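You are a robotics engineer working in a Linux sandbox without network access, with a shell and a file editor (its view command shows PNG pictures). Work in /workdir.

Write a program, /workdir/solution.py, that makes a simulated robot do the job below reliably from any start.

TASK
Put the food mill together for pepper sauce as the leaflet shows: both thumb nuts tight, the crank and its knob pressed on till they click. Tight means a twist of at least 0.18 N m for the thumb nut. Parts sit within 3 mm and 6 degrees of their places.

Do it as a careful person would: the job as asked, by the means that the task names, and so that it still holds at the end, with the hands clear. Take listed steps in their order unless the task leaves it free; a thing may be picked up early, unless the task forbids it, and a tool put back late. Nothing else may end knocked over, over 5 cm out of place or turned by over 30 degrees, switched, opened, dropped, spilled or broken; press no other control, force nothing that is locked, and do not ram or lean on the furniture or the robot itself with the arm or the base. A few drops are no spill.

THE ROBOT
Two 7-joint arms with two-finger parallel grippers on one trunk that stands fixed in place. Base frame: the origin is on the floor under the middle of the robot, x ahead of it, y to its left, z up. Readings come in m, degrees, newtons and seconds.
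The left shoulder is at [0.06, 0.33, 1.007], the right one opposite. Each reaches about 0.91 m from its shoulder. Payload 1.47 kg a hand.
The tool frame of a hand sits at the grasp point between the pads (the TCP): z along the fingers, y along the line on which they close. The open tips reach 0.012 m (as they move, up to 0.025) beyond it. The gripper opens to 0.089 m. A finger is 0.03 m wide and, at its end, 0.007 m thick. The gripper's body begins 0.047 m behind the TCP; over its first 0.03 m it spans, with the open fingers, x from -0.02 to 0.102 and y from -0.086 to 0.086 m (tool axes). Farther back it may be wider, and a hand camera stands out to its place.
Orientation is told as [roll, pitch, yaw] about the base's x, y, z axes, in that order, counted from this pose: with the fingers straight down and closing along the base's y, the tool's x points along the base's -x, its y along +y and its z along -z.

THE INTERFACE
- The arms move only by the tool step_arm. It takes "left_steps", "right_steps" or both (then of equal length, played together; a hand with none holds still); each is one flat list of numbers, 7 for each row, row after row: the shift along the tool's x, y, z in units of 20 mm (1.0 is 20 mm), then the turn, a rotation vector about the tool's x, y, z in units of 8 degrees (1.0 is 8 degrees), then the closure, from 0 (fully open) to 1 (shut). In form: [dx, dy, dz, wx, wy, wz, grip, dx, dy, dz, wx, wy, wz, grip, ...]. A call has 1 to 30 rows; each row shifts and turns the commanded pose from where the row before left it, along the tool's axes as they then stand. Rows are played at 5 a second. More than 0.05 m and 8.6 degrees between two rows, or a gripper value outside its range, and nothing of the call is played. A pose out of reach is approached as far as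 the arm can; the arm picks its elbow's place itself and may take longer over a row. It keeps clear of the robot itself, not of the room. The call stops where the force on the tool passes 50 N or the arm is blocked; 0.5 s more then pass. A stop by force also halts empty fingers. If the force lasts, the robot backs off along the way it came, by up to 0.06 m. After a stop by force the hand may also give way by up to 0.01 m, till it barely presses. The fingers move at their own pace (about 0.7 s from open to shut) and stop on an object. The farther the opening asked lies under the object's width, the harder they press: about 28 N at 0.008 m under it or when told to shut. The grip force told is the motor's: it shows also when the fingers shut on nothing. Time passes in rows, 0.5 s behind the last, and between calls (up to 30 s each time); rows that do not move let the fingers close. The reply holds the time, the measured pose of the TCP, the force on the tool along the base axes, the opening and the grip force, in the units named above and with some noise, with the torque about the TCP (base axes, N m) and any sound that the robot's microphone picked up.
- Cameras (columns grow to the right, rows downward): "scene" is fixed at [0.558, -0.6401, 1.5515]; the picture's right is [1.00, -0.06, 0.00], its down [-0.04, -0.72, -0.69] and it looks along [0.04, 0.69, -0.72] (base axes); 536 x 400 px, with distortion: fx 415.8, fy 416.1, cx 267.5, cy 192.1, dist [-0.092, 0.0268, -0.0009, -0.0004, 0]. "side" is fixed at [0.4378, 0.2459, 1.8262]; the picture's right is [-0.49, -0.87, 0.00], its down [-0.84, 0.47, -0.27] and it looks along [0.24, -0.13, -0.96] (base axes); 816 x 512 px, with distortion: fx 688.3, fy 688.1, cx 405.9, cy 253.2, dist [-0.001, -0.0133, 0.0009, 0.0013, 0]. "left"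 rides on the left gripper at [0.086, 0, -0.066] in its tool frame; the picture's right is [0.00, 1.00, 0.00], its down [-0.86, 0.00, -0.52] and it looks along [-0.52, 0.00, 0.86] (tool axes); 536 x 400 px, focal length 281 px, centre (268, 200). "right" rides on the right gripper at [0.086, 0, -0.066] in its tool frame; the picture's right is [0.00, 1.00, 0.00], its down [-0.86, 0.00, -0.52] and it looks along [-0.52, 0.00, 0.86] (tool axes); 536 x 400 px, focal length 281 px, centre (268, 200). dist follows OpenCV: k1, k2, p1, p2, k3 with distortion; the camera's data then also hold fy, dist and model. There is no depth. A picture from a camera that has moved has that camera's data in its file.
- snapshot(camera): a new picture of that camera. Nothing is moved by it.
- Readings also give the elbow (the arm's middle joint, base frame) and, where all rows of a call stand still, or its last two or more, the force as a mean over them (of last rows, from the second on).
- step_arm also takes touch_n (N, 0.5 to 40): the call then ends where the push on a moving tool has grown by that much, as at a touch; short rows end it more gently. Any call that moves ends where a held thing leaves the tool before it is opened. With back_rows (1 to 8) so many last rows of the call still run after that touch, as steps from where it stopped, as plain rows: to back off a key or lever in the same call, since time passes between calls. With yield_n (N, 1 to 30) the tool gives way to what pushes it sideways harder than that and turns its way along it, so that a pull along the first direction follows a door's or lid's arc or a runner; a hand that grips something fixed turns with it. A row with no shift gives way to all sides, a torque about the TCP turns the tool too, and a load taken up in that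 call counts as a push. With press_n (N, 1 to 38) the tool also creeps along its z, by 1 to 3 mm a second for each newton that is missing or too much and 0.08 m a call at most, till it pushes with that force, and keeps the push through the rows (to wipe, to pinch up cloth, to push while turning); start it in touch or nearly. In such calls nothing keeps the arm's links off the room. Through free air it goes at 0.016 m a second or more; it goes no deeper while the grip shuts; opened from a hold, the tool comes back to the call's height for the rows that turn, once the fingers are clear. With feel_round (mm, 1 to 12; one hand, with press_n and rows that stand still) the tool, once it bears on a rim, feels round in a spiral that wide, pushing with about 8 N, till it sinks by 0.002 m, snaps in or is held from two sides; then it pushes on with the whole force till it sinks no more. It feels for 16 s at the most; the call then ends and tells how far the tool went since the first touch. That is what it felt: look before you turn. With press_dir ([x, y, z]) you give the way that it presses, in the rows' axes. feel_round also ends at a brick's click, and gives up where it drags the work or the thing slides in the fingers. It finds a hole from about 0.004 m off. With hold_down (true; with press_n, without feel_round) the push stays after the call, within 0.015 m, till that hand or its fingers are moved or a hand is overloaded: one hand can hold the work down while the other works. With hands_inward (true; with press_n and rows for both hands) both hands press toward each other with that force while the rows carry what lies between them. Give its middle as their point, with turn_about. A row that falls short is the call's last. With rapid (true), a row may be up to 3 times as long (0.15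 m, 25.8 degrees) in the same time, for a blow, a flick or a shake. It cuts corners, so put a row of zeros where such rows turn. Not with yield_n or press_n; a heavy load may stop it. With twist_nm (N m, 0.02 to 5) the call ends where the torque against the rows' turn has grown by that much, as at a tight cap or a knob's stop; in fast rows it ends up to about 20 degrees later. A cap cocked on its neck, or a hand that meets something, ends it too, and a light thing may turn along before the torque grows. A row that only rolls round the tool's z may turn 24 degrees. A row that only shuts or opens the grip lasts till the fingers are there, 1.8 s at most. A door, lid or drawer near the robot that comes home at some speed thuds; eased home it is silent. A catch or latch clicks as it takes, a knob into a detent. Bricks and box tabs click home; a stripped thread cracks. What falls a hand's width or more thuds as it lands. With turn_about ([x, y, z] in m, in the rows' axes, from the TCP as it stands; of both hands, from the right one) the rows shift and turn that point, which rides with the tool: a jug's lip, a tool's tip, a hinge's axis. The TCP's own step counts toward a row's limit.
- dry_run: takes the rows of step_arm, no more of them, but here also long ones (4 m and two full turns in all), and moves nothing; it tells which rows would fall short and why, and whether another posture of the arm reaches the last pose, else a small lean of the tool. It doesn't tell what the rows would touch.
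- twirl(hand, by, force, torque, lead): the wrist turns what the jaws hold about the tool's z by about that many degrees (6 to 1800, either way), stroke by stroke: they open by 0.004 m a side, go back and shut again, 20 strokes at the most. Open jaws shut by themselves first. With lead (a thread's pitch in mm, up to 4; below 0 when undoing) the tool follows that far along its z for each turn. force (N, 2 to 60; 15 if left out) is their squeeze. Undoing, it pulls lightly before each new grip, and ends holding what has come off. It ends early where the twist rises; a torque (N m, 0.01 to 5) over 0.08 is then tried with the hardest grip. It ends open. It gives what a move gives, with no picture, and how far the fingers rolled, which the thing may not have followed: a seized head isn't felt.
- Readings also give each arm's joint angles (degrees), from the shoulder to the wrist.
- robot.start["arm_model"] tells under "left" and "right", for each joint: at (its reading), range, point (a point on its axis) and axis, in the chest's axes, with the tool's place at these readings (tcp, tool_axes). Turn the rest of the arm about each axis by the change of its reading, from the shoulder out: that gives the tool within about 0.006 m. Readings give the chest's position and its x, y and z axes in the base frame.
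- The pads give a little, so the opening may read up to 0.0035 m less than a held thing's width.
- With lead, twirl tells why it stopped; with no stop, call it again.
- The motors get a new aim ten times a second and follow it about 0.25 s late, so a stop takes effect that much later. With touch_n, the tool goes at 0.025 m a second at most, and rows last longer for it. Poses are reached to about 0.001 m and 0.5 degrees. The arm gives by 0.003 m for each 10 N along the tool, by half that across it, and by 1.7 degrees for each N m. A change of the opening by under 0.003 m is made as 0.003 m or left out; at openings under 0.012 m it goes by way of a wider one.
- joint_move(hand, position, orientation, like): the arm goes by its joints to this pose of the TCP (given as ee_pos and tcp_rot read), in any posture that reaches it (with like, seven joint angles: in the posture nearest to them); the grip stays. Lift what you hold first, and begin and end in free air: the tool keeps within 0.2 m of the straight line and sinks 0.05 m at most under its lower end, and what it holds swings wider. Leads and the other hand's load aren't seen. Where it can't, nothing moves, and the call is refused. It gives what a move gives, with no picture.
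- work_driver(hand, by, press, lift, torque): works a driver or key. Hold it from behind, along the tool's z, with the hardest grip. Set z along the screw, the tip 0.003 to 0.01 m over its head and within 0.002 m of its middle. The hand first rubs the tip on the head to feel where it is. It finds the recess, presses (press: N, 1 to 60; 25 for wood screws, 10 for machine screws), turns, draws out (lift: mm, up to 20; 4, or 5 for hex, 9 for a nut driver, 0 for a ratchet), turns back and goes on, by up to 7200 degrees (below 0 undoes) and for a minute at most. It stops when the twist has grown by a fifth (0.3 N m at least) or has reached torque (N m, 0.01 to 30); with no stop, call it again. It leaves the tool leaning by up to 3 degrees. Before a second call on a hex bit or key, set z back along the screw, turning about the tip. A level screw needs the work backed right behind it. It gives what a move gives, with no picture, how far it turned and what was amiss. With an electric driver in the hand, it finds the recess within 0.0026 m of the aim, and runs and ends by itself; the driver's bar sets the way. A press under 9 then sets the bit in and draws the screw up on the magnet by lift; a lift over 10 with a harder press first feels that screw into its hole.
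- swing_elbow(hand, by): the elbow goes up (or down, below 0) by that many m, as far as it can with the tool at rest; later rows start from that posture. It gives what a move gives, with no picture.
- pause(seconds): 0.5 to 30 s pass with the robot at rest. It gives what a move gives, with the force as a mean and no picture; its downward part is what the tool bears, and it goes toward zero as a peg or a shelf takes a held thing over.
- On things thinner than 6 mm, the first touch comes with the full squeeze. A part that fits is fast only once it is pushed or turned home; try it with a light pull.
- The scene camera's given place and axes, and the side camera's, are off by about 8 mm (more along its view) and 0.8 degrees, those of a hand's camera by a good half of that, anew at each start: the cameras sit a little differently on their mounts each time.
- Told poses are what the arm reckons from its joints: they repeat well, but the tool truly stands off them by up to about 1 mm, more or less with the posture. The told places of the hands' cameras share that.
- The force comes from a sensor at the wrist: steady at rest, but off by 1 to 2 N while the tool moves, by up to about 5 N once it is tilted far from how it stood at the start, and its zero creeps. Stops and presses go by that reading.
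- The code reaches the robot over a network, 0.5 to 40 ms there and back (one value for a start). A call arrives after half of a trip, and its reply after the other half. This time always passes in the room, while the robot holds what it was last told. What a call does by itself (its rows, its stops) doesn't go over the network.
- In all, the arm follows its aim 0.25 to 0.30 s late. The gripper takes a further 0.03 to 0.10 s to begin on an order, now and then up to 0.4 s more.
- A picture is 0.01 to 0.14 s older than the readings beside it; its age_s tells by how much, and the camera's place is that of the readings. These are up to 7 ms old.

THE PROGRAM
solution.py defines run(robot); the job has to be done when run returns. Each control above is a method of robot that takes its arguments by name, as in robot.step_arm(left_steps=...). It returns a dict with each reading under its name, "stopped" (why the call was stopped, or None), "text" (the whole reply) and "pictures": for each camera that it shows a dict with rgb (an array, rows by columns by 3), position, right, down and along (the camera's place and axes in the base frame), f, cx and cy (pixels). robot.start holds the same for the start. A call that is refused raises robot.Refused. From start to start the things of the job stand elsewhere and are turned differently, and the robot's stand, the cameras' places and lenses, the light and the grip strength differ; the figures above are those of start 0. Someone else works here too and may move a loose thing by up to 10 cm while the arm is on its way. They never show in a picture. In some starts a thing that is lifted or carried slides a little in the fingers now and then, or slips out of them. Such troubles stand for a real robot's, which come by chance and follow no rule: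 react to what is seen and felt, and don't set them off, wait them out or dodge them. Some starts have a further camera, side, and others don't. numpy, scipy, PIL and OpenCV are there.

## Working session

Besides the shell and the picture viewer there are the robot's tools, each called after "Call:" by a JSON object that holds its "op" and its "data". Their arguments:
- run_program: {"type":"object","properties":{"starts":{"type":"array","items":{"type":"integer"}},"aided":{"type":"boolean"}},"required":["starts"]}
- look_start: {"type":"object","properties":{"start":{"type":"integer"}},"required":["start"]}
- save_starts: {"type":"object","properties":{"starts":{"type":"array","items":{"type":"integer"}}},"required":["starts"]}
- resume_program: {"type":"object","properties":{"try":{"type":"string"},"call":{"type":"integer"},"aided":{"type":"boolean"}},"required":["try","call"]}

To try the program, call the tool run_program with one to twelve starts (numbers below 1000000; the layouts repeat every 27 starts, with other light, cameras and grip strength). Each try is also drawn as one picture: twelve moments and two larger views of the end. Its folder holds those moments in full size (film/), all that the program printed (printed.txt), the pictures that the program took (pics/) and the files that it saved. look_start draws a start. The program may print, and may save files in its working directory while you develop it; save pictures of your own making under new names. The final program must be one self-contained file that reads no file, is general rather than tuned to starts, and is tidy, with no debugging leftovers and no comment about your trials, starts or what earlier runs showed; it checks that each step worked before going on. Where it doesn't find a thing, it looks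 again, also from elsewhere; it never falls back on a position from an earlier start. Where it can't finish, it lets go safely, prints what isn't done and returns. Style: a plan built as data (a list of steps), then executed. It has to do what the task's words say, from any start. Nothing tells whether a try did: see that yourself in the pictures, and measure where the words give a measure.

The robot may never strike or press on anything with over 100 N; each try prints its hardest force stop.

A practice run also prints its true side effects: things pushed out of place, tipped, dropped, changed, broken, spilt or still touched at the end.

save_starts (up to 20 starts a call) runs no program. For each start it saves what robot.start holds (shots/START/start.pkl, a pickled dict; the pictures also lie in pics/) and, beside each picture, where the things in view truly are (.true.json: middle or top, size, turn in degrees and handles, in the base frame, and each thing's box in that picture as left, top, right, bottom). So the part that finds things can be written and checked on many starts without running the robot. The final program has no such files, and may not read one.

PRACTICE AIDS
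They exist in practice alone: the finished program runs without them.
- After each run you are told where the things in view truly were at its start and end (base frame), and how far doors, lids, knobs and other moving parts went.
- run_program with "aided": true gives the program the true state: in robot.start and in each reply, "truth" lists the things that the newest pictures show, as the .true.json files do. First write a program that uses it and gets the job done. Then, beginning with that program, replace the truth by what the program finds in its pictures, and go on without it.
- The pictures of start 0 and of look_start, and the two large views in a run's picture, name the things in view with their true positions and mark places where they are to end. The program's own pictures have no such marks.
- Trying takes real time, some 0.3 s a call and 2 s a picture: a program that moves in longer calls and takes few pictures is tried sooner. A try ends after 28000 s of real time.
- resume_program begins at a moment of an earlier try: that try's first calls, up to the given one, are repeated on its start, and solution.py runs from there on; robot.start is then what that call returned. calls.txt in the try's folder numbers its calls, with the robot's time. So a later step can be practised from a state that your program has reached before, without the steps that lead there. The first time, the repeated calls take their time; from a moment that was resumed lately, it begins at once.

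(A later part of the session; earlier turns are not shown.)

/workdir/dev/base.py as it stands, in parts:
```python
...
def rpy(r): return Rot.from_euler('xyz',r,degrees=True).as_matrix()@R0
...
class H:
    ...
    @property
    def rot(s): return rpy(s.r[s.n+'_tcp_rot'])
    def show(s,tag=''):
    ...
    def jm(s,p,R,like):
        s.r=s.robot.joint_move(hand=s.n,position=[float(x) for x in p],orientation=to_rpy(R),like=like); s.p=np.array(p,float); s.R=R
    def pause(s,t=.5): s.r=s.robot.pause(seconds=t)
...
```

View /tmp/a.png

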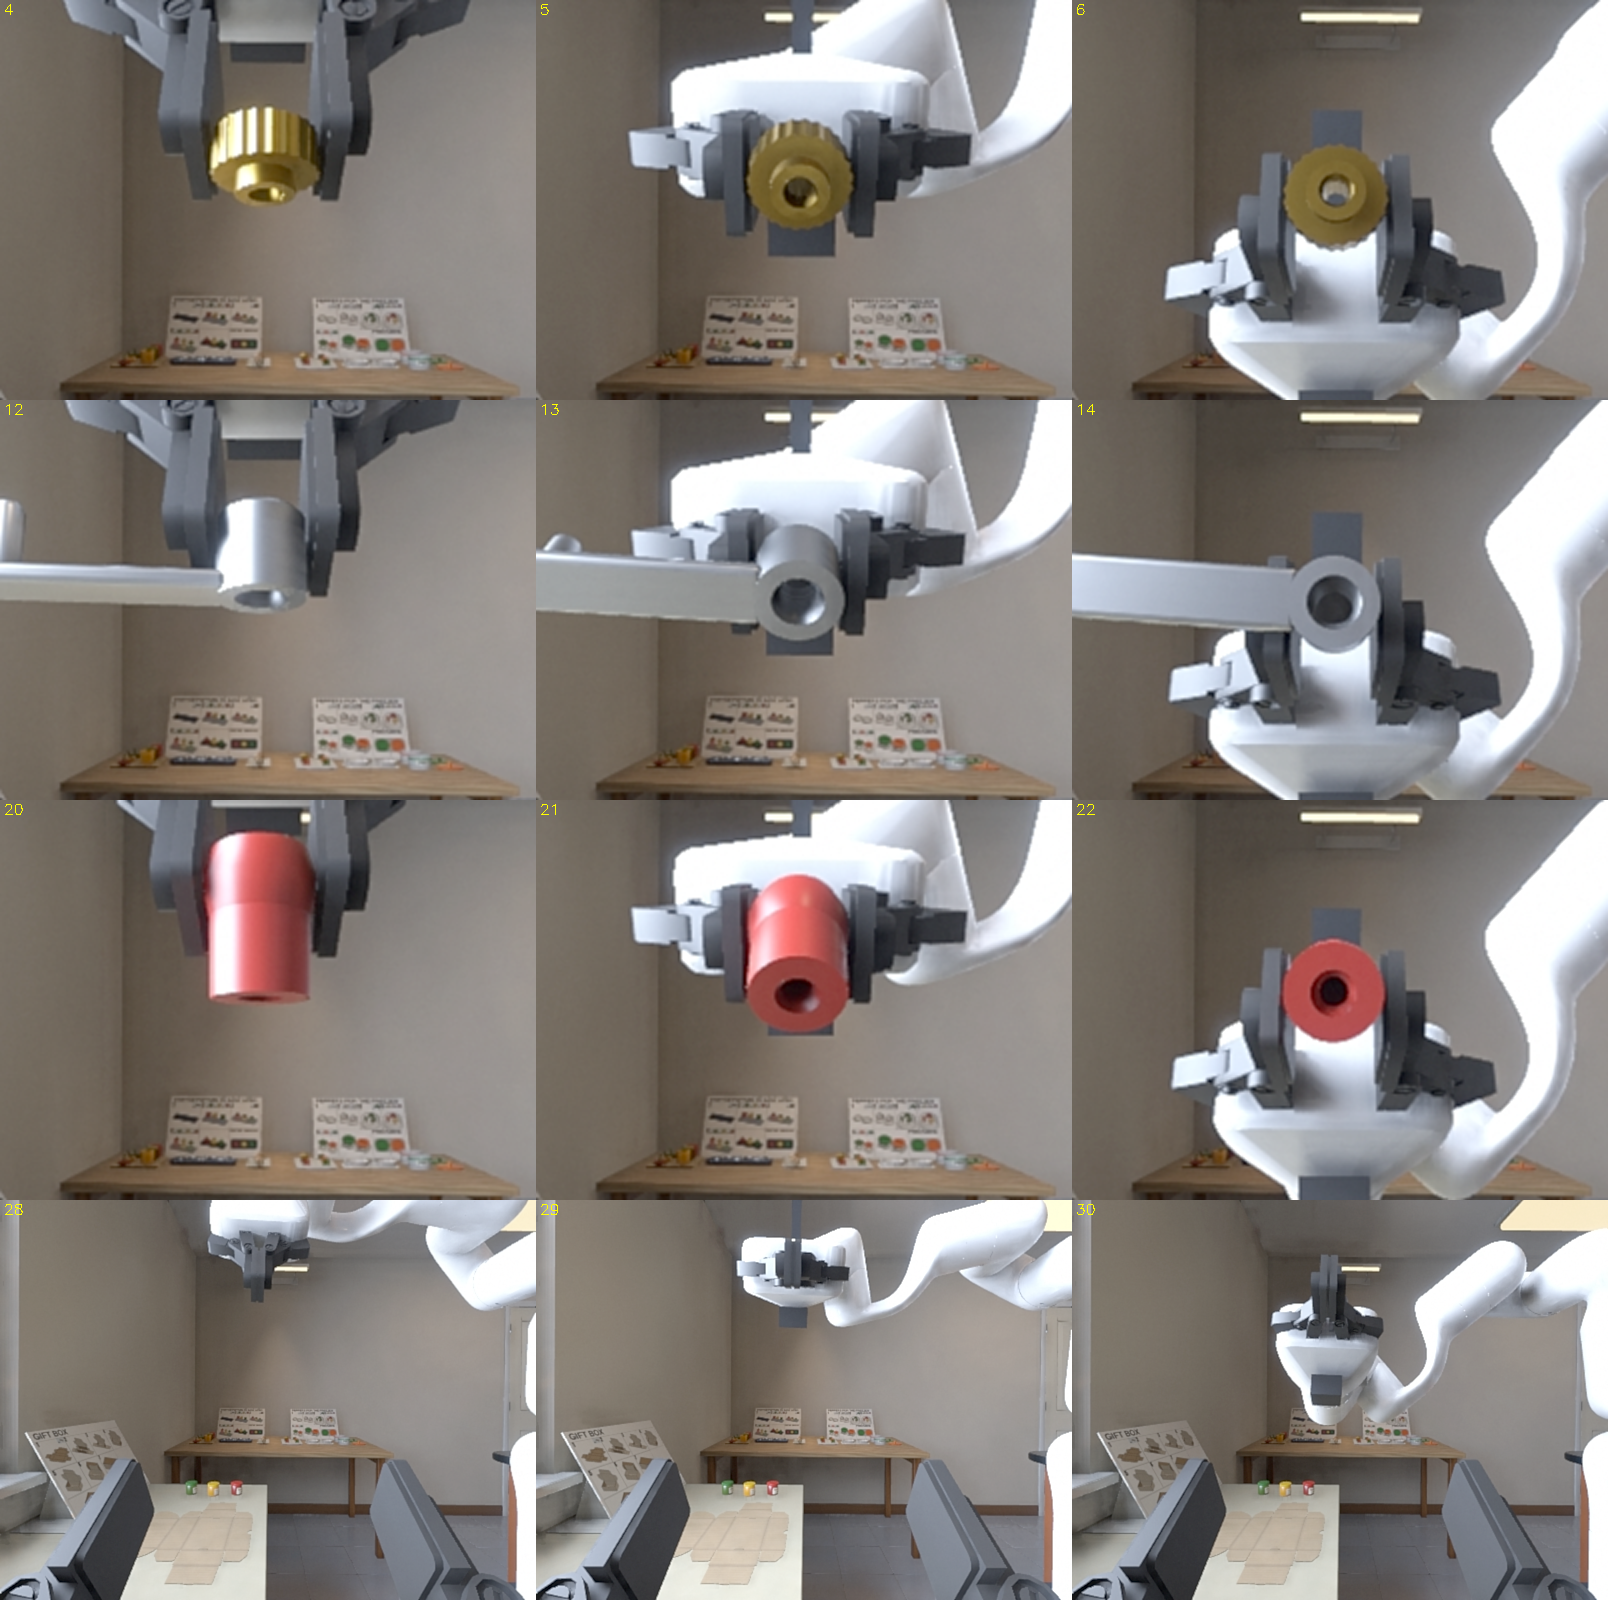

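View /tmp/b.png

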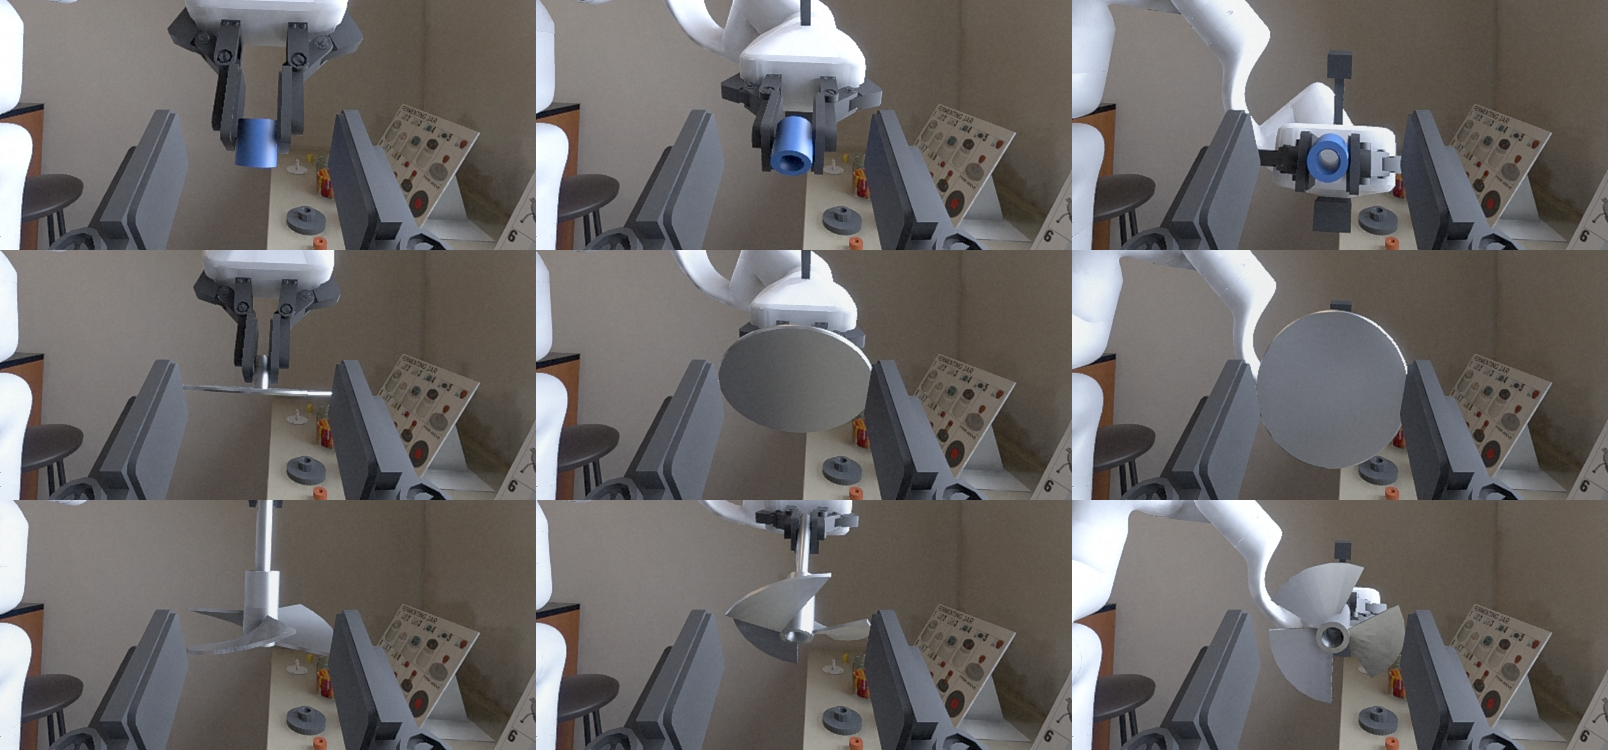

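```bash
cd /workdir
cd runs/006_start0; sed -n 55,72p calls.txt | cut -c1-200; cd ../005_start0; python3 - <<'E'
import pickle,cv2,numpy as np
L=pickle.load(open('log.pkl','rb'))
ims=[L[i]['pic']['rgb'][:,:,::-1] for i in (0,2,3,5,6,8)]
cv2.imwrite('/tmp/a.png',np.vstack([np.hstack(ims[i:i+3]) for i in(0,3)]))
E
```

```text
55 74.6 s step_arm
56 74.6 s snapshot
57 77.3 s step_arm
58 80.3 s step_arm
59 80.3 s snapshot
60 82.4 s step_arm
61 82.4 s snapshot
62 84.6 s step_arm
63 84.6 s snapshot
64 87.9 s step_arm
65 90.7 s step_arm
66 90.7 s snapshot
67 92.0 s step_arm
68 93.2 s step_arm
69 95.3 s step_arm
70 97.6 s step_arm
71 97.6 s snapshot
72 98.5 s step_arm
```

View /tmp/a.png

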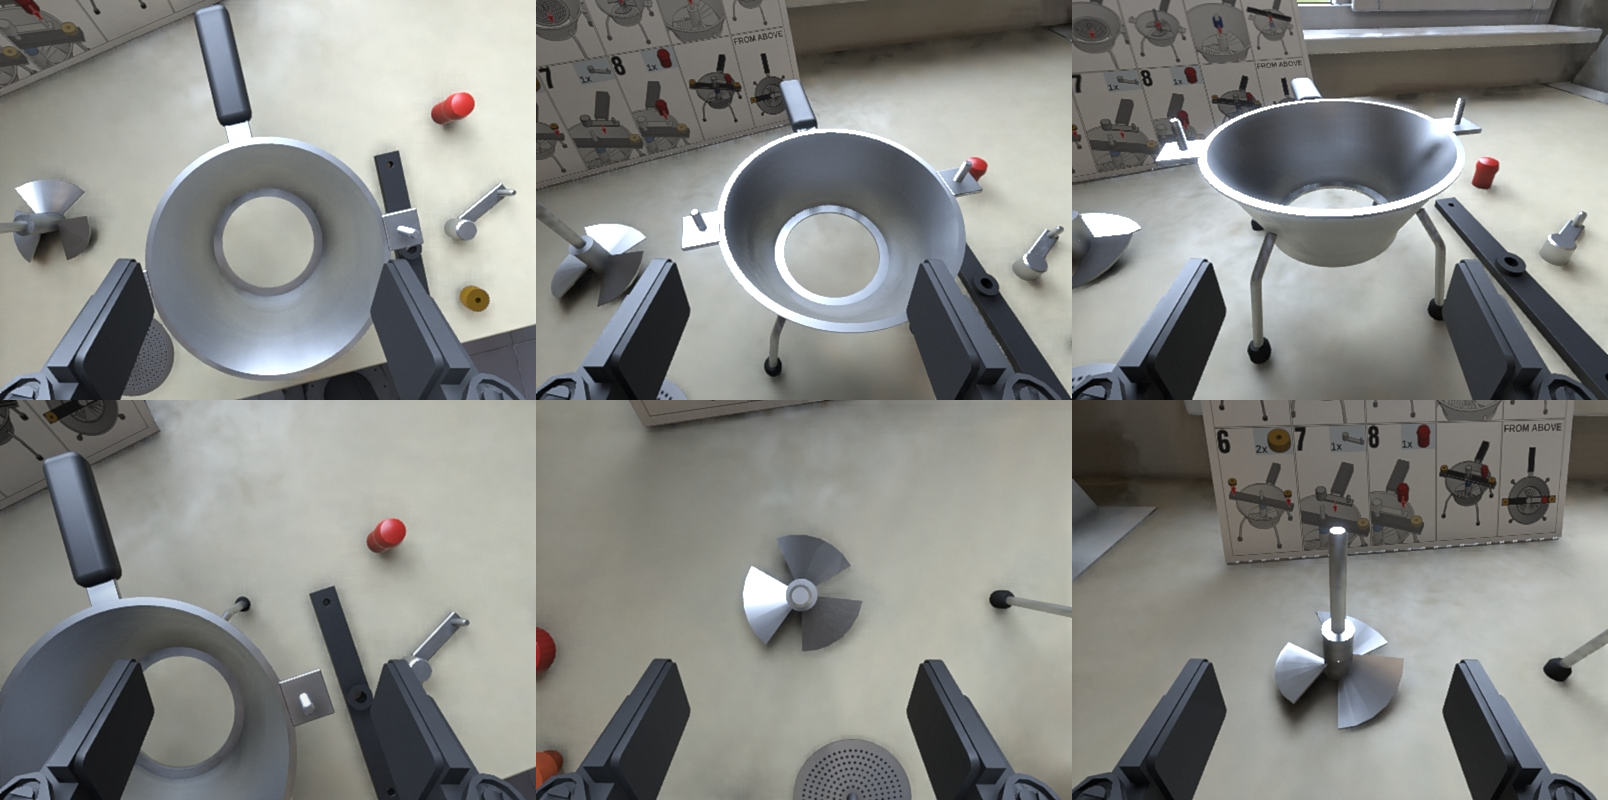

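```bash
cd /workdir; grep -n "cross bar" runs/006_start0/printed.txt | cut -c1-400
cat > dev/vis.py <<'E'
import numpy as np, cv2
from scipy.spatial.transform import Rotation as Rot
MM=1e-3
def unit(v): return v/np.maximum(np.linalg.norm(v,axis=-1,keepdims=True),1e-12)
def frame(R=None,p=(0,0,0)):
    T=np.eye(4); T[:3,3]=p
    if R is not None: T[:3,:3]=R
    return T
def turn(axis,deg): return Rot.from_euler(axis,deg,degrees=True).as_matrix()
def apply(T,P): return np.asarray(P)@T[:3,:3].T+T[:3,3]
inv=np.linalg.inv
def lathe(profile,at=(0,0),n=32):
    a=np.arange(n)*2*np.pi/n
    return np.array([np.c_[at[0]+r*np.cos(a),at[1]+r*np.sin(a),np.full(n,z)] for r,z in profile])
def capped(rings):
    rings=np.array(rings,float)
    return np.concatenate([rings[:1]*0+rings[0].mean(0),rings,rings[:1]*0+rings[-1].mean(0)])
def box(x0,x1,y0,y1,z0,z1): return capped([[(x0,y0,z),(x1,y0,z),(x1,y1,z),(x0,y1,z)] for z in(z0,z1)])
class Shape:
    def __init__(s,*solids):
        Q=[];E=[];EF=[];k=0
        for g in solids:
            g=np.asarray(g)*MM; nx=np.roll(g,-1,1)
            q=np.stack([g[:-1],nx[:-1],nx[1:],g[1:]],2); idx=k+np.arange(q.shape[0]*q.shape[1]).reshape(q.shape[:2]); k+=idx.size
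            q=q.reshape(-1,4,3)
            if np.sum(np.cross(q[:,2]-q[:,0],q[:,3]-q[:,1])*q.mean(1))<0: q=q[:,::-1]
            Q.append(q)
            E+=[np.stack([g[1:-1],nx[1:-1]],2).reshape(-1,2,3),np.stack([g[:-1],g[1:]],2).reshape(-1,2,3)]
            EF+=[np.stack([idx[:-1],idx[1:]],2).reshape(-1,2),np.stack([idx,np.roll(idx,1,1)],2).reshape(-1,2)]
        s.Q=np.concatenate(Q); s.E=np.concatenate(E); s.EF=np.concatenate(EF)
        s.N=unit(np.cross(s.Q[:,2]-s.Q[:,0],s.Q[:,3]-s.Q[:,1])); s.C=s.Q.mean(1)
        s.sharp=np.sum(s.N[s.EF[:,0]]*s.N[s.EF[:,1]],1)<.8
        s.L=np.linalg.norm(s.E[:,1]-s.E[:,0],axis=1)
    def facing(s,eye): return np.sum(s.N*(eye-s.C),1)>0
    def contour(s,eye,spacing):
        f=s.facing(eye)[s.EF]; e=np.flatnonzero((f[:,0]!=f[:,1])|(s.sharp&f[:,0]))
        c=np.cumsum(s.L[e]); at=np.arange(spacing/2,c[-1],spacing); i=np.searchsorted(c,at)
        return e[i],1-(c[i]-at)/s.L[e[i]]
    def points(s,e,t):
        d=s.E[e,1]-s.E[e,0]; return s.E[e,0]+d*t[:,None],unit(d)
    def hides(s,eye,P):
        q=s.Q[s.facing(eye)]-eye; tri=np.concatenate([q[:,:3],q[:,[0,2,3]]])
        tri=tri[np.abs(np.linalg.det(tri))>1e-13]
        w=((P-eye).astype(np.float32)@inv(tri).astype(np.float32))
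        return np.any((w.min(2)>=-1e-5)&(w.sum(2)>1.006),0)
A=np.radians(31.1)
MOUNT=frame(np.array([[0,1,0],[-np.cos(A),0,-np.sin(A)],[-np.sin(A),0,np.cos(A)]]).T,[.086,0,-.066])
def tip(w): return -.030+np.sqrt(.055**2-(.035465-(.0888-w)/2)**2)
class View:
    def __init__(s,pic,hand,width):
        R=Rot.from_matrix(np.array([pic['right'],pic['down'],pic['along']]).T).as_matrix()
        s.tool=frame(R,pic['position'])@inv(MOUNT); s.hand=hand; s.width=width
        s.f=pic['f']; s.c=np.array([pic['cx']-.5,pic['cy']-.5]); s.rgb=pic['rgb']
        s.img=cv2.GaussianBlur(pic['rgb'].astype(np.float32),(0,0),.6)
    def pix(s,X): return X[...,:2]/np.maximum(X[...,2:],1e-3)*s.f+s.c
    def edges(s,uv,n,reach):
        o=np.arange(-reach-1,reach+1.01,.5); t=n[:,::-1]*[1,-1]
        prof=0
        for k in(-1,0,1):
            m=((uv+k*t)[:,None]+o[None,:,None]*n[:,None]).astype(np.float32)
            prof=prof+cv2.remap(s.img,m[...,0],m[...,1],cv2.INTER_CUBIC,borderMode=cv2.BORDER_REPLICATE)/3
        g=np.linalg.norm(prof[:,2:]-prof[:,:-2],axis=2)/np.sqrt(3); a,b,c=g[:,:-2],g[:,1:-1],g[:,2:]; o=o[2:-2]
        sc=np.where((b>=a)&(b>c),np.sqrt(b)*np.exp(-.5*(o/(.7*reach))**2),0); j=sc.argmax(1); i=np.arange(len(j))
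        a,b,c=a[i,j],b[i,j],c[i,j]
        return o[j]+.25*(a-c)/np.minimum(a-2*b+c,-1e-6)*(sc[i,j]>0),np.where(sc[i,j]>0,b,0)
E
cat > dev/models.py <<'E'
from vis import *
def rod(path,r,n=12):
    path=np.array(path,float); d=unit(np.gradient(path,axis=0)); u=unit(np.cross(d,[0,0,1.])); v=np.cross(d,u); a=np.arange(n)[:,None]*2*np.pi/n
    return capped([p+r*(np.cos(a)*x+np.sin(a)*y) for p,x,y in zip(path,u,v)])
def bowl(H=130,ro=85,ri=80,rl=53,rh=45,zl=66,ear=110,ew=14,et=3,sx=95,sr=3,st=150,hw=13,h0=95,h1=186,hz0=122,hz1=136,fr=112,kr=95,kz=70,lz=92,ft=3,footr=8,footh=14):
    S=[lathe([(rh,zl-2),(rl+2,zl-2),(ri+1,H-ft),(ro,H-ft),(ro,H),(ri,H),(rl,zl),(rh,zl),(rh,zl-2)],n=64)]
    for s in(1,-1):
        S+=[box(s*(ro-1),s*ear,-ew,ew,H-et,H),lathe([(0,H-1),(sr+.1,H-1),(sr,H),(sr,st-1),(sr-1,st),(0,st)],(s*sx,0),16)]
    S.append(box(-hw,hw,h0,h1,hz0,hz1))
    for a in(45,135,225,315):
        S+=[g@turn('z',a).T for g in(rod([(66,0,lz),(kr,0,kz),(fr,0,10)],3.5),lathe([(0,0),(footr-2,0),(footr,3),(footr,footh-6),(4,footh),(0,footh)],(fr,0),12))]
    return Shape(*S)
def disc(r=51,t=2.5,h=23,c=1.5): return Shape(lathe([(0,0),(r,0),(r,t),(0,t)],n=48),lathe([(0,1),(5,1),(5,h-c),(5-c,h),(0,h)],n=24))
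def paddle(r=48,hr=9.5,hh=45,h=118,c=1.5,a0=0,span=80,z0=0,rise=20,t=2):
    S=[lathe([(0,0),(hr,0),(hr,hh),(5,hh),(5,h-c),(5-c,h),(0,h)],n=24)]
    for k in range(3):
        S.append(capped([(np.array([(hr-1,0,0),(r,0,0),(r,0,t),(hr-1,0,t)])+[0,0,z0+rise*u])@turn('z',a0+120*k+span*u).T for u in np.linspace(0,1,9)]))
    return Shape(*S)
def sleeve(r=10.5,ri=6,h=22,c=1.5): return Shape(lathe([(ri,c),(ri+c,0),(r,0),(r,h),(ri,h),(ri,c)]))
def bar(l=110,w=13,t=10,br=12,bi=6,h=17,sx=95,hr=4):
    return Shape(box(-l,l,-w,w,0,t),lathe([(bi,1),(br,1),(br,h),(bi,h),(bi,1)]),*[lathe([(0,t-.1),(hr,t-.1),(hr,t+.01),(0,t+.01)],(s*sx,0),24) for s in(1,-1)])
def nut(r=13.2,ri=3.2,h=16,nr=7.5,nh=5): return Shape(lathe([(ri,1.5),(ri+1.5,0),(nr,0),(nr,nh),(r,nh),(r,h),(ri,h),(ri,1.5)]))
def crank(r=11.5,h=23,c=1,l=72.5,w=8,t=5,px=65,pr=3.5,ph=23):
    return Shape(lathe([(0,0),(r,0),(r,h-c),(r-c,h),(0,h)]),box(8,l,-w,w,0,t),lathe([(0,1),(pr,1),(pr,ph-1),(pr-1,ph),(0,ph)],(px,0),16))
def knob(r=12.5,z1=21,rm=14.5,z2=29,r3=12,z3=36,r4=7,h=39): return Shape(lathe([(0,0),(r,0),(r,z1),(rm,z2),(r3,z3),(r4,h),(0,h)]))
def fingers(width,hw=15,t=6.5,dz=0,dy=0,ln=45,c=3):
    S=[]; z=tip(width)/MM+dz
    a=np.radians([0,30,60,90])
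    out=[(hw,z-ln)]+[(hw-c+c*np.cos(b),z-c+c*np.sin(b)) for b in a]+[(-hw+c-c*np.sin(b),z-c+c*np.cos(b)) for b in a]+[(-hw,z-ln)]
    for s in(1,-1): S.append(capped([[(x,s*(width/2/MM+dy+y),zz) for x,zz in out] for y in(0,t)]))
    return Shape(*S)
def fingermask(width):
    z=tip(width)/MM; w=width/2/MM
    return Shape(*[b for s in(1,-1) for b in(box(-17,17,s*(w-1.5),s*(w+9),z-60,z+2),box(-14,14,s*w,s*(w+16),z-70,z-12),box(-20,20,s*(w-12),s*(w+40),-80,z-45))])
E
cat > dev/ba.py <<'E'
"joint fit of mounts, poses and model dimensions"
from models import *
import models, inspect, pickle
def d6(x): return frame(Rot.from_rotvec(np.radians(x[3:])).as_matrix(),np.array(x[:3])*MM)
def load(run,tags=None):
    V=[]
    for l in pickle.load(open(f'/workdir/runs/{run}/log.pkl','rb')):
        v=View(l['pic'],l['cam'],l['r'][l['cam']+'_width']); v.tag=l['tag']; v.r=l['r']; v.truth=l['truth']; V.append(v)
    return V
class BA:
    def __init__(s): s.x={}; s.sig={}; s.x0={}; s.obs=[]; s.kind={}
    def add(s,k,v,sig):
        s.x[k]=float(v); s.x0[k]=float(v); s.sig[k]=sig
    def vec(s,n): return np.array([s.x[n,i] for i in range(6)])
    def mount(s,n,x=[0]*6):
        for i in range(6): s.add((n,i),x[i],[6,6,6,1,1,1][i])
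    def obj(s,n,kind,x,sig):
        s.kind[n]=kind
        for i in range(6): s.add((n,i),x[i],sig[i])
    def dims(s,kind,sig,**kw):
        for k,p in inspect.signature(getattr(models,kind)).parameters.items():
            if k!='width': s.add((kind+'.',k),p.default,kw.get(k,sig))
    def shape(s,kind,v):
        kw={k[1]:x for k,x in s.x.items() if k[0]==kind+'.'}
        key=(kind,tuple(kw.values()),v.width if kind=='fingers' else 0)
        if key not in s.cache: s.cache[key]=fingers(v.width,**kw) if kind=='fingers' else getattr(models,kind)(**kw)
        return s.cache[key]
    def T(s,v,n):
        M=MOUNT@d6(s.vec(v.hand))
        return inv(M) if n=='fingers' else inv(v.tool@M)@d6(s.vec(n))
    def samples(s,v,n,step=3):
        kind=s.kind.get(n,n); sh=s.shape(kind,v); T=s.T(v,n); eye=inv(T)[:3,3]
        e,t=sh.contour(eye,np.linalg.norm(eye-sh.C.mean(0))/v.f*step); P,D=sh.points(e,t); X=apply(T,P); uv=v.pix(X)
        ok=(X[:,2]>.02)&(uv>5).all(1)&(uv<[530,394]).all(1)
        if not ok.any(): return None
        ok[ok]=~sh.hides(eye,P[ok])
        if n!='fingers':
            M=MOUNT@d6(s.vec(v.hand)); ok&=~fingermask(v.width).hides(M[:3,3],apply(M,X))
        d=unit(v.pix(apply(T,P+D*1e-4))-uv)
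        if ok.sum()<8: return None
        return e[ok],t[ok],uv[ok],d[ok][:,::-1]*[1,-1]
    def step(s,reach,free=lambda k:True,scale=None):
        s.cache={}
        keys=[k for k in s.x if s.sig[k]>0 and free(k)]; ix={k:i for i,k in enumerate(keys)}
        Hm=np.diag([1/s.sig[k]**2 for k in keys]); b=np.array([(s.x0[k]-s.x[k])/s.sig[k]**2 for k in keys]); Js=[];rs=[];ws=[]
        for v,n in s.obs:
            sm=s.samples(v,n)
            if sm is None: continue
            e,t,uv,nr=sm; kind=s.kind.get(n,n); r,g=v.edges(uv,nr,reach); J=np.zeros((len(r),len(keys)))
            for k in keys:
                if k[0] in(v.hand,n,kind+'.'):
                    x=s.x[k]; s.x[k]=x+.01
                    J[:,ix[k]]=np.sum((v.pix(apply(s.T(v,n),s.shape(kind,v).points(e,t)[0]))-uv)*nr,1)/.01; s.x[k]=x
            Js.append(J); rs.append(r); ws.append(np.clip((g-2)/10,0,1))
        J=np.concatenate(Js); r=np.concatenate(rs); w0=np.concatenate(ws); dx=np.zeros(len(keys))
        for c in np.geomspace(reach,scale or reach/4,5):
            w=w0/(1+((r-J@dx)/c)**2)**2; dx=np.linalg.solve(Hm+J.T@(J*w[:,None]),b+J.T@(w*r))
        for k in keys: s.x[k]+=dx[ix[k]]
        res=np.abs(r-J@dx)[w0>.5]
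        return len(r),round(float(np.median(res)),3)
    def draw(s,v,sc=2,crop=None):
        s.cache={}
        im=cv2.resize(v.rgb[:,:,::-1],None,fx=sc,fy=sc,interpolation=cv2.INTER_CUBIC)
        for u,n in s.obs:
            if u is v:
                sm=s.samples(v,n)
                if sm is None: continue
                for p in sm[2]: cv2.circle(im,tuple(int(x) for x in np.round(((p+.5)*sc-.5)*16)),12,(0,255,0),-1,cv2.LINE_AA,4)
        if crop: im=im[int(crop[1]*sc):int(crop[3]*sc),int(crop[0]*sc):int(crop[2]*sc)]
        return im
    def report(s):
        names=list(dict.fromkeys(k[0] for k in s.x))
        for n in names: print(n,','.join((f'{k[1]}=' if n.endswith('.') else '')+f'{x:.2f}' for k,x in s.x.items() if k[0]==n))
def grid(ims,cols,out='/tmp/a.png'):
    ims=list(ims)
    while len(ims)%cols: ims.append(ims[0]*0)
    cv2.imwrite(out,np.vstack([np.hstack(ims[i:i+cols]) for i in range(0,len(ims),cols)]))
E
cat > dev/m1.py <<'E'
from ba import *
import base
V4=load('004_start0'); V5=load('005_start0'); V6=load('006_start0')
d=[inv(frame(base.rpy(v.r[v.hand+'_tcp_rot']),v.r[v.hand+'_ee_pos']))@v.tool for v in V4]
print('mount check',np.mean([x[:3,3] for x in d],0)*1000,np.degrees(np.mean([Rot.from_matrix(x[:3,:3]).as_rotvec() for x in d],0)))
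B=BA(); B.mount('left',[0,3,0,0,0,0]); B.mount('right',[0,-3,0,0,0,0])
s=[2,2,.5,0,0,2]; r=[2,2,.5,0,0,0]
for n,k,x,y,yaw,sg in(('B','bowl',733,98,-92,s),('D','disc',586,292,0,r),('P','paddle',760,335,-60,r),('S','sleeve',573,391,0,r),('X','bar',630,-50,-2,s),('N1','nut',554,-109,0,r),('N2','nut',630,-272,0,r),('C','crank',648-30.5*.4226,-139+30.5*.906,-65,s),('K','knob',767,-129,0,r)):
    B.obj(n,k,[x,y,740,0,0,yaw],sg); B.dims(k,3)
B.dims('fingers',2)
cal=[v for v in V4 if v.tag in('cal','over')]
for v in cal: B.obs+=[(v,n) for n in(('D','S') if v.hand=='left' else('X','N1','N2','K'))]
for reach in(14,14,10,8,6,4): print(B.step(reach,lambda k:k[0] in('left','right')))
for reach in(4,3,3,2,2): print(B.step(reach))
B.report()
for v in V5: B.obs+=[(v,'B' if v.tag=='bowl' else 'P'),(v,'fingers')]
B.obs+=[(cal[-2],'C'),(cal[-2],'fingers')]
grid([B.draw(v,1.2) for v in(V5[0],V5[3],V5[6],V5[8],cal[11],cal[-2])],3)
pickle.dump(B.x,open('/tmp/x1.pkl','wb'))
E
cd dev && time python3 m1.py
```

```text
21:98.5 r cross bar [ 0.6388 -0.0588  0.8477] err [15.2 -9.  77.8] [ 0.3 -1.5  2. ] F [-0.2, 0.1, 0.8] M [-0.01, 0.01, -0.01] w 0.0549 0.1  ['right hand out of reach, approached as far as the arm can: row 1 (row 1: the arm would meet the other arm; short by 0.011 m and 0.0 degrees)']
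mount check [ 0.31247948  0.02401421 -0.45802973] [ 0.00042343 -0.07213924  0.04347373]
(6769, 1.661)
(6836, 0.741)
(6732, 0.571)
(6722, 0.523)
(6725, 0.478)
(6724, 0.453)
(6723, 0.198)
(6724, 0.182)
(6742, 0.182)
(6742, 0.176)
(6745, 0.177)
left 1.67,-2.16,1.83,-0.43,0.11,-0.10
right 3.17,-3.62,12.20,0.77,0.17,0.02
B 733.00,98.00,740.00,0.00,0.00,-92.00
bowl. H=130.00,ro=85.00,ri=80.00,rl=53.00,rh=45.00,zl=66.00,ear=110.00,ew=14.00,et=3.00,sx=95.00,sr=3.00,st=150.00,hw=13.00,h0=95.00,h1=186.00,hz0=122.00,hz1=136.00,fr=112.00,kr=95.00,kz=70.00,lz=92.00,ft=3.00,footr=8.00,footh=14.00
D 586.98,291.82,740.92,0.00,0.00,0.00
disc. r=50.91,t=1.39,h=22.94,c=1.35
P 760.00,335.00,740.00,0.00,0.00,-60.00
paddle. r=48.00,hr=9.50,hh=45.00,h=118.00,c=1.50,a0=0.00,span=80.00,z0=0.00,rise=20.00,t=2.00
S 574.20,390.50,740.09,0.00,0.00,0.00
sleeve. r=10.39,ri=6.43,h=21.93,c=1.50
X 630.61,-49.25,739.47,0.00,0.00,-1.93
bar. l=110.13,w=12.88,t=9.46,br=12.02,bi=5.64,h=16.71,sx=96.51,hr=3.44
N1 554.64,-107.59,740.05,0.00,0.00,0.00
nut. r=13.18,ri=2.95,h=15.18,nr=7.50,nh=4.13
N2 629.96,-271.70,739.90,0.00,0.00,0.00
C 635.11,-111.37,740.00,0.00,0.00,-65.00
crank. r=11.50,h=23.00,c=1.00,l=72.50,w=8.00,t=5.00,px=65.00,pr=3.50,ph=23.00
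K 768.37,-128.64,739.11,0.00,0.00,0.00
knob. r=12.36,z1=19.80,rm=14.24,z2=27.31,r3=12.04,z3=36.07,r4=7.00,h=39.00
fingers. hw=15.00,t=6.50,dz=0.00,dy=0.00,ln=45.00,c=3.00
real	0m7.290s
user	0m6.790s
sys	0m0.812s
```

View /tmp/a.png

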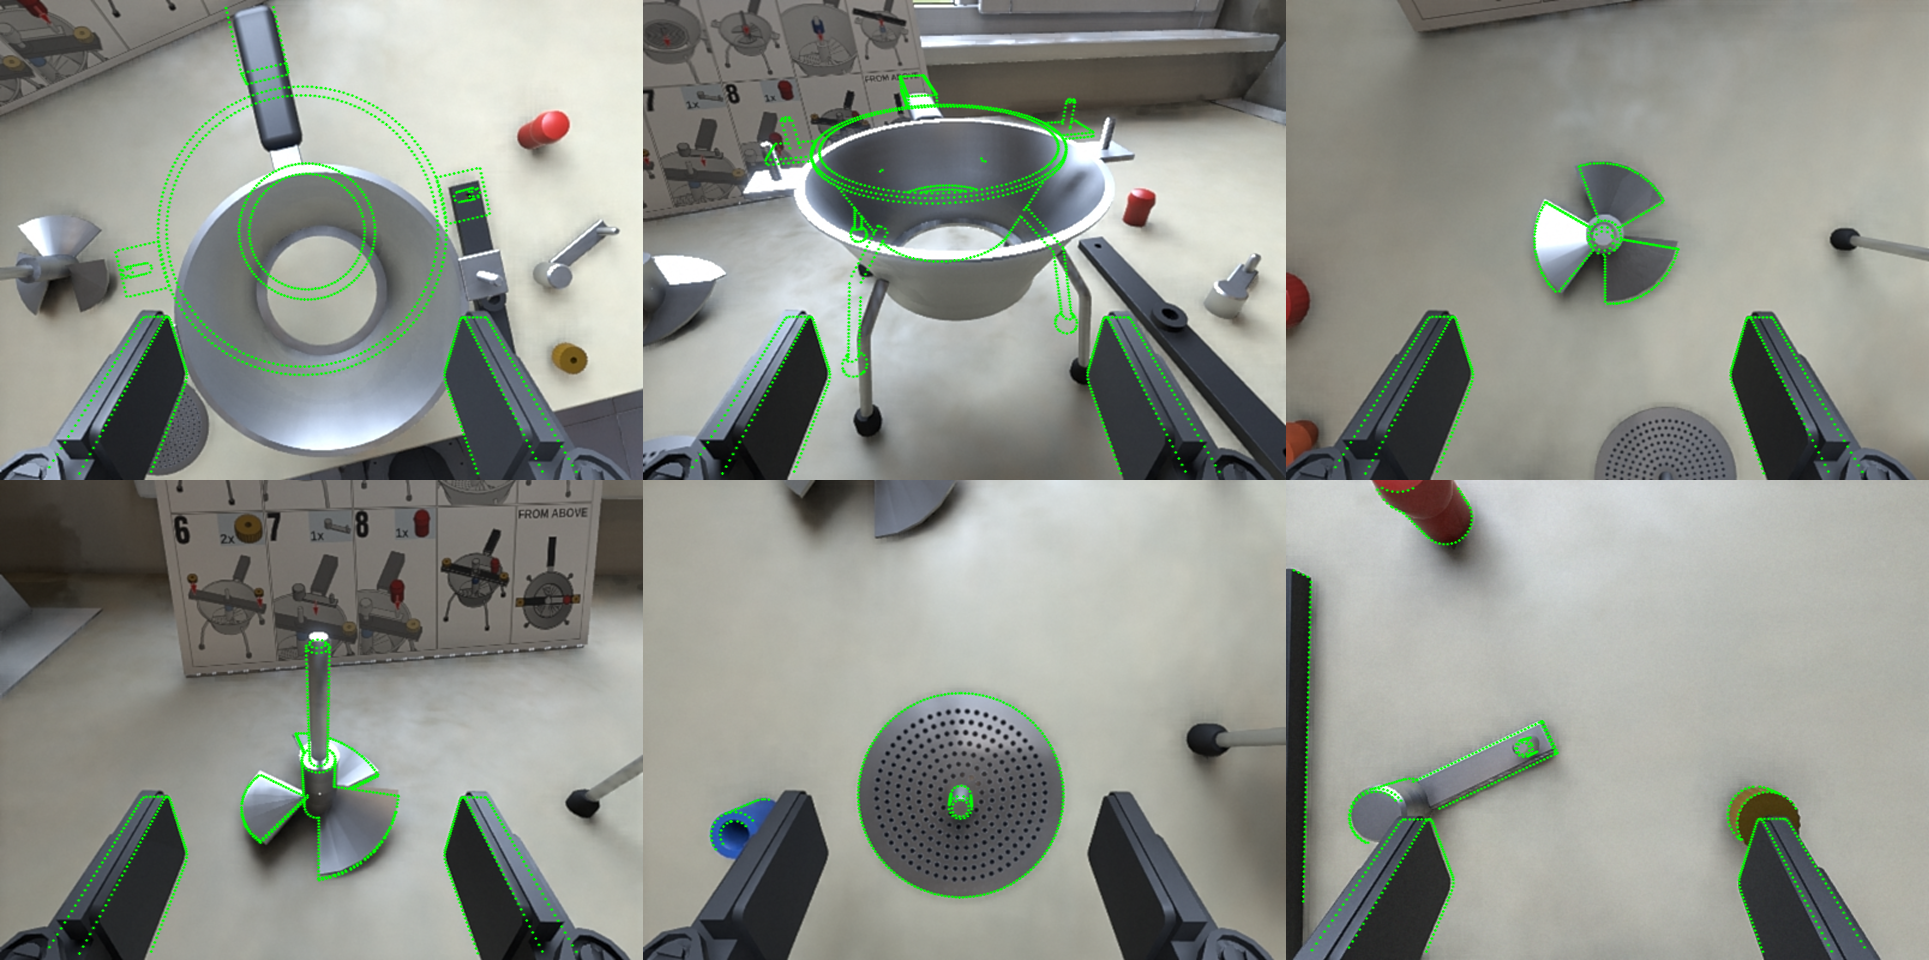

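```bash
cd /workdir/dev; cat > m0.py <<'E'
from ba import *
import base
def nominal(r,pic,h):
    R=Rot.from_matrix(np.array([pic['right'],pic['down'],pic['along']]).T).as_matrix()
    M=inv(frame(base.rpy(r[h+'_tcp_rot']),r[h+'_ee_pos']))@frame(R,pic['position'])
    return np.r_[M[:3,3]*1000,np.degrees(Rot.from_matrix(MOUNT[:3,:3].T@M[:3,:3]).as_rotvec())]
np.set_printoptions(precision=3,suppress=True)
for h in('left','right'):
    X=[nominal(l['r'],l['pic'],h) for run in('004_start0','006_start0') for l in pickle.load(open(f'../runs/{run}/log.pkl','rb')) if l['cam']==h]
    print(h,np.median(X,0),np.std(X,0))
    X=[]
    for s in range(27):
        d=pickle.load(open(f'../shots/{s}/start.pkl','rb')); X.append(nominal(d,d['pictures'][h],h))
    print(h,np.mean(X,0),np.std(X,0))
E
python3 m0.py; python3 - <<'E'
from ba import *
V=load('004_start0')
g=lambda im:(255*(im/255.)**.5).astype(np.uint8)
grid([cv2.resize(g(V[i].rgb[y:y+170,x:x+250,::-1]),None,fx=3.5,fy=3.5,interpolation=cv2.INTER_CUBIC) for i,x,y in((13,0,230),(16,140,230),(33,286,230),(37,140,230))],2)
E
```

```text
left [ 86.286  -0.098 -66.601  -0.078  -0.026   0.016] [0.265 0.346 0.253 0.032 0.046 0.055]
left [ 86.537   0.097 -66.604  -0.041  -0.005  -0.011] [0.434 0.433 0.195 0.042 0.037 0.06 ]
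right [ 86.468   0.3   -66.066  -0.084  -0.024   0.071] [0.216 0.217 0.217 0.044 0.058 0.026]
right [ 86.432  -0.166 -66.081  -0.041  -0.008  -0.004] [0.383 0.465 0.154 0.041 0.031 0.055]
```

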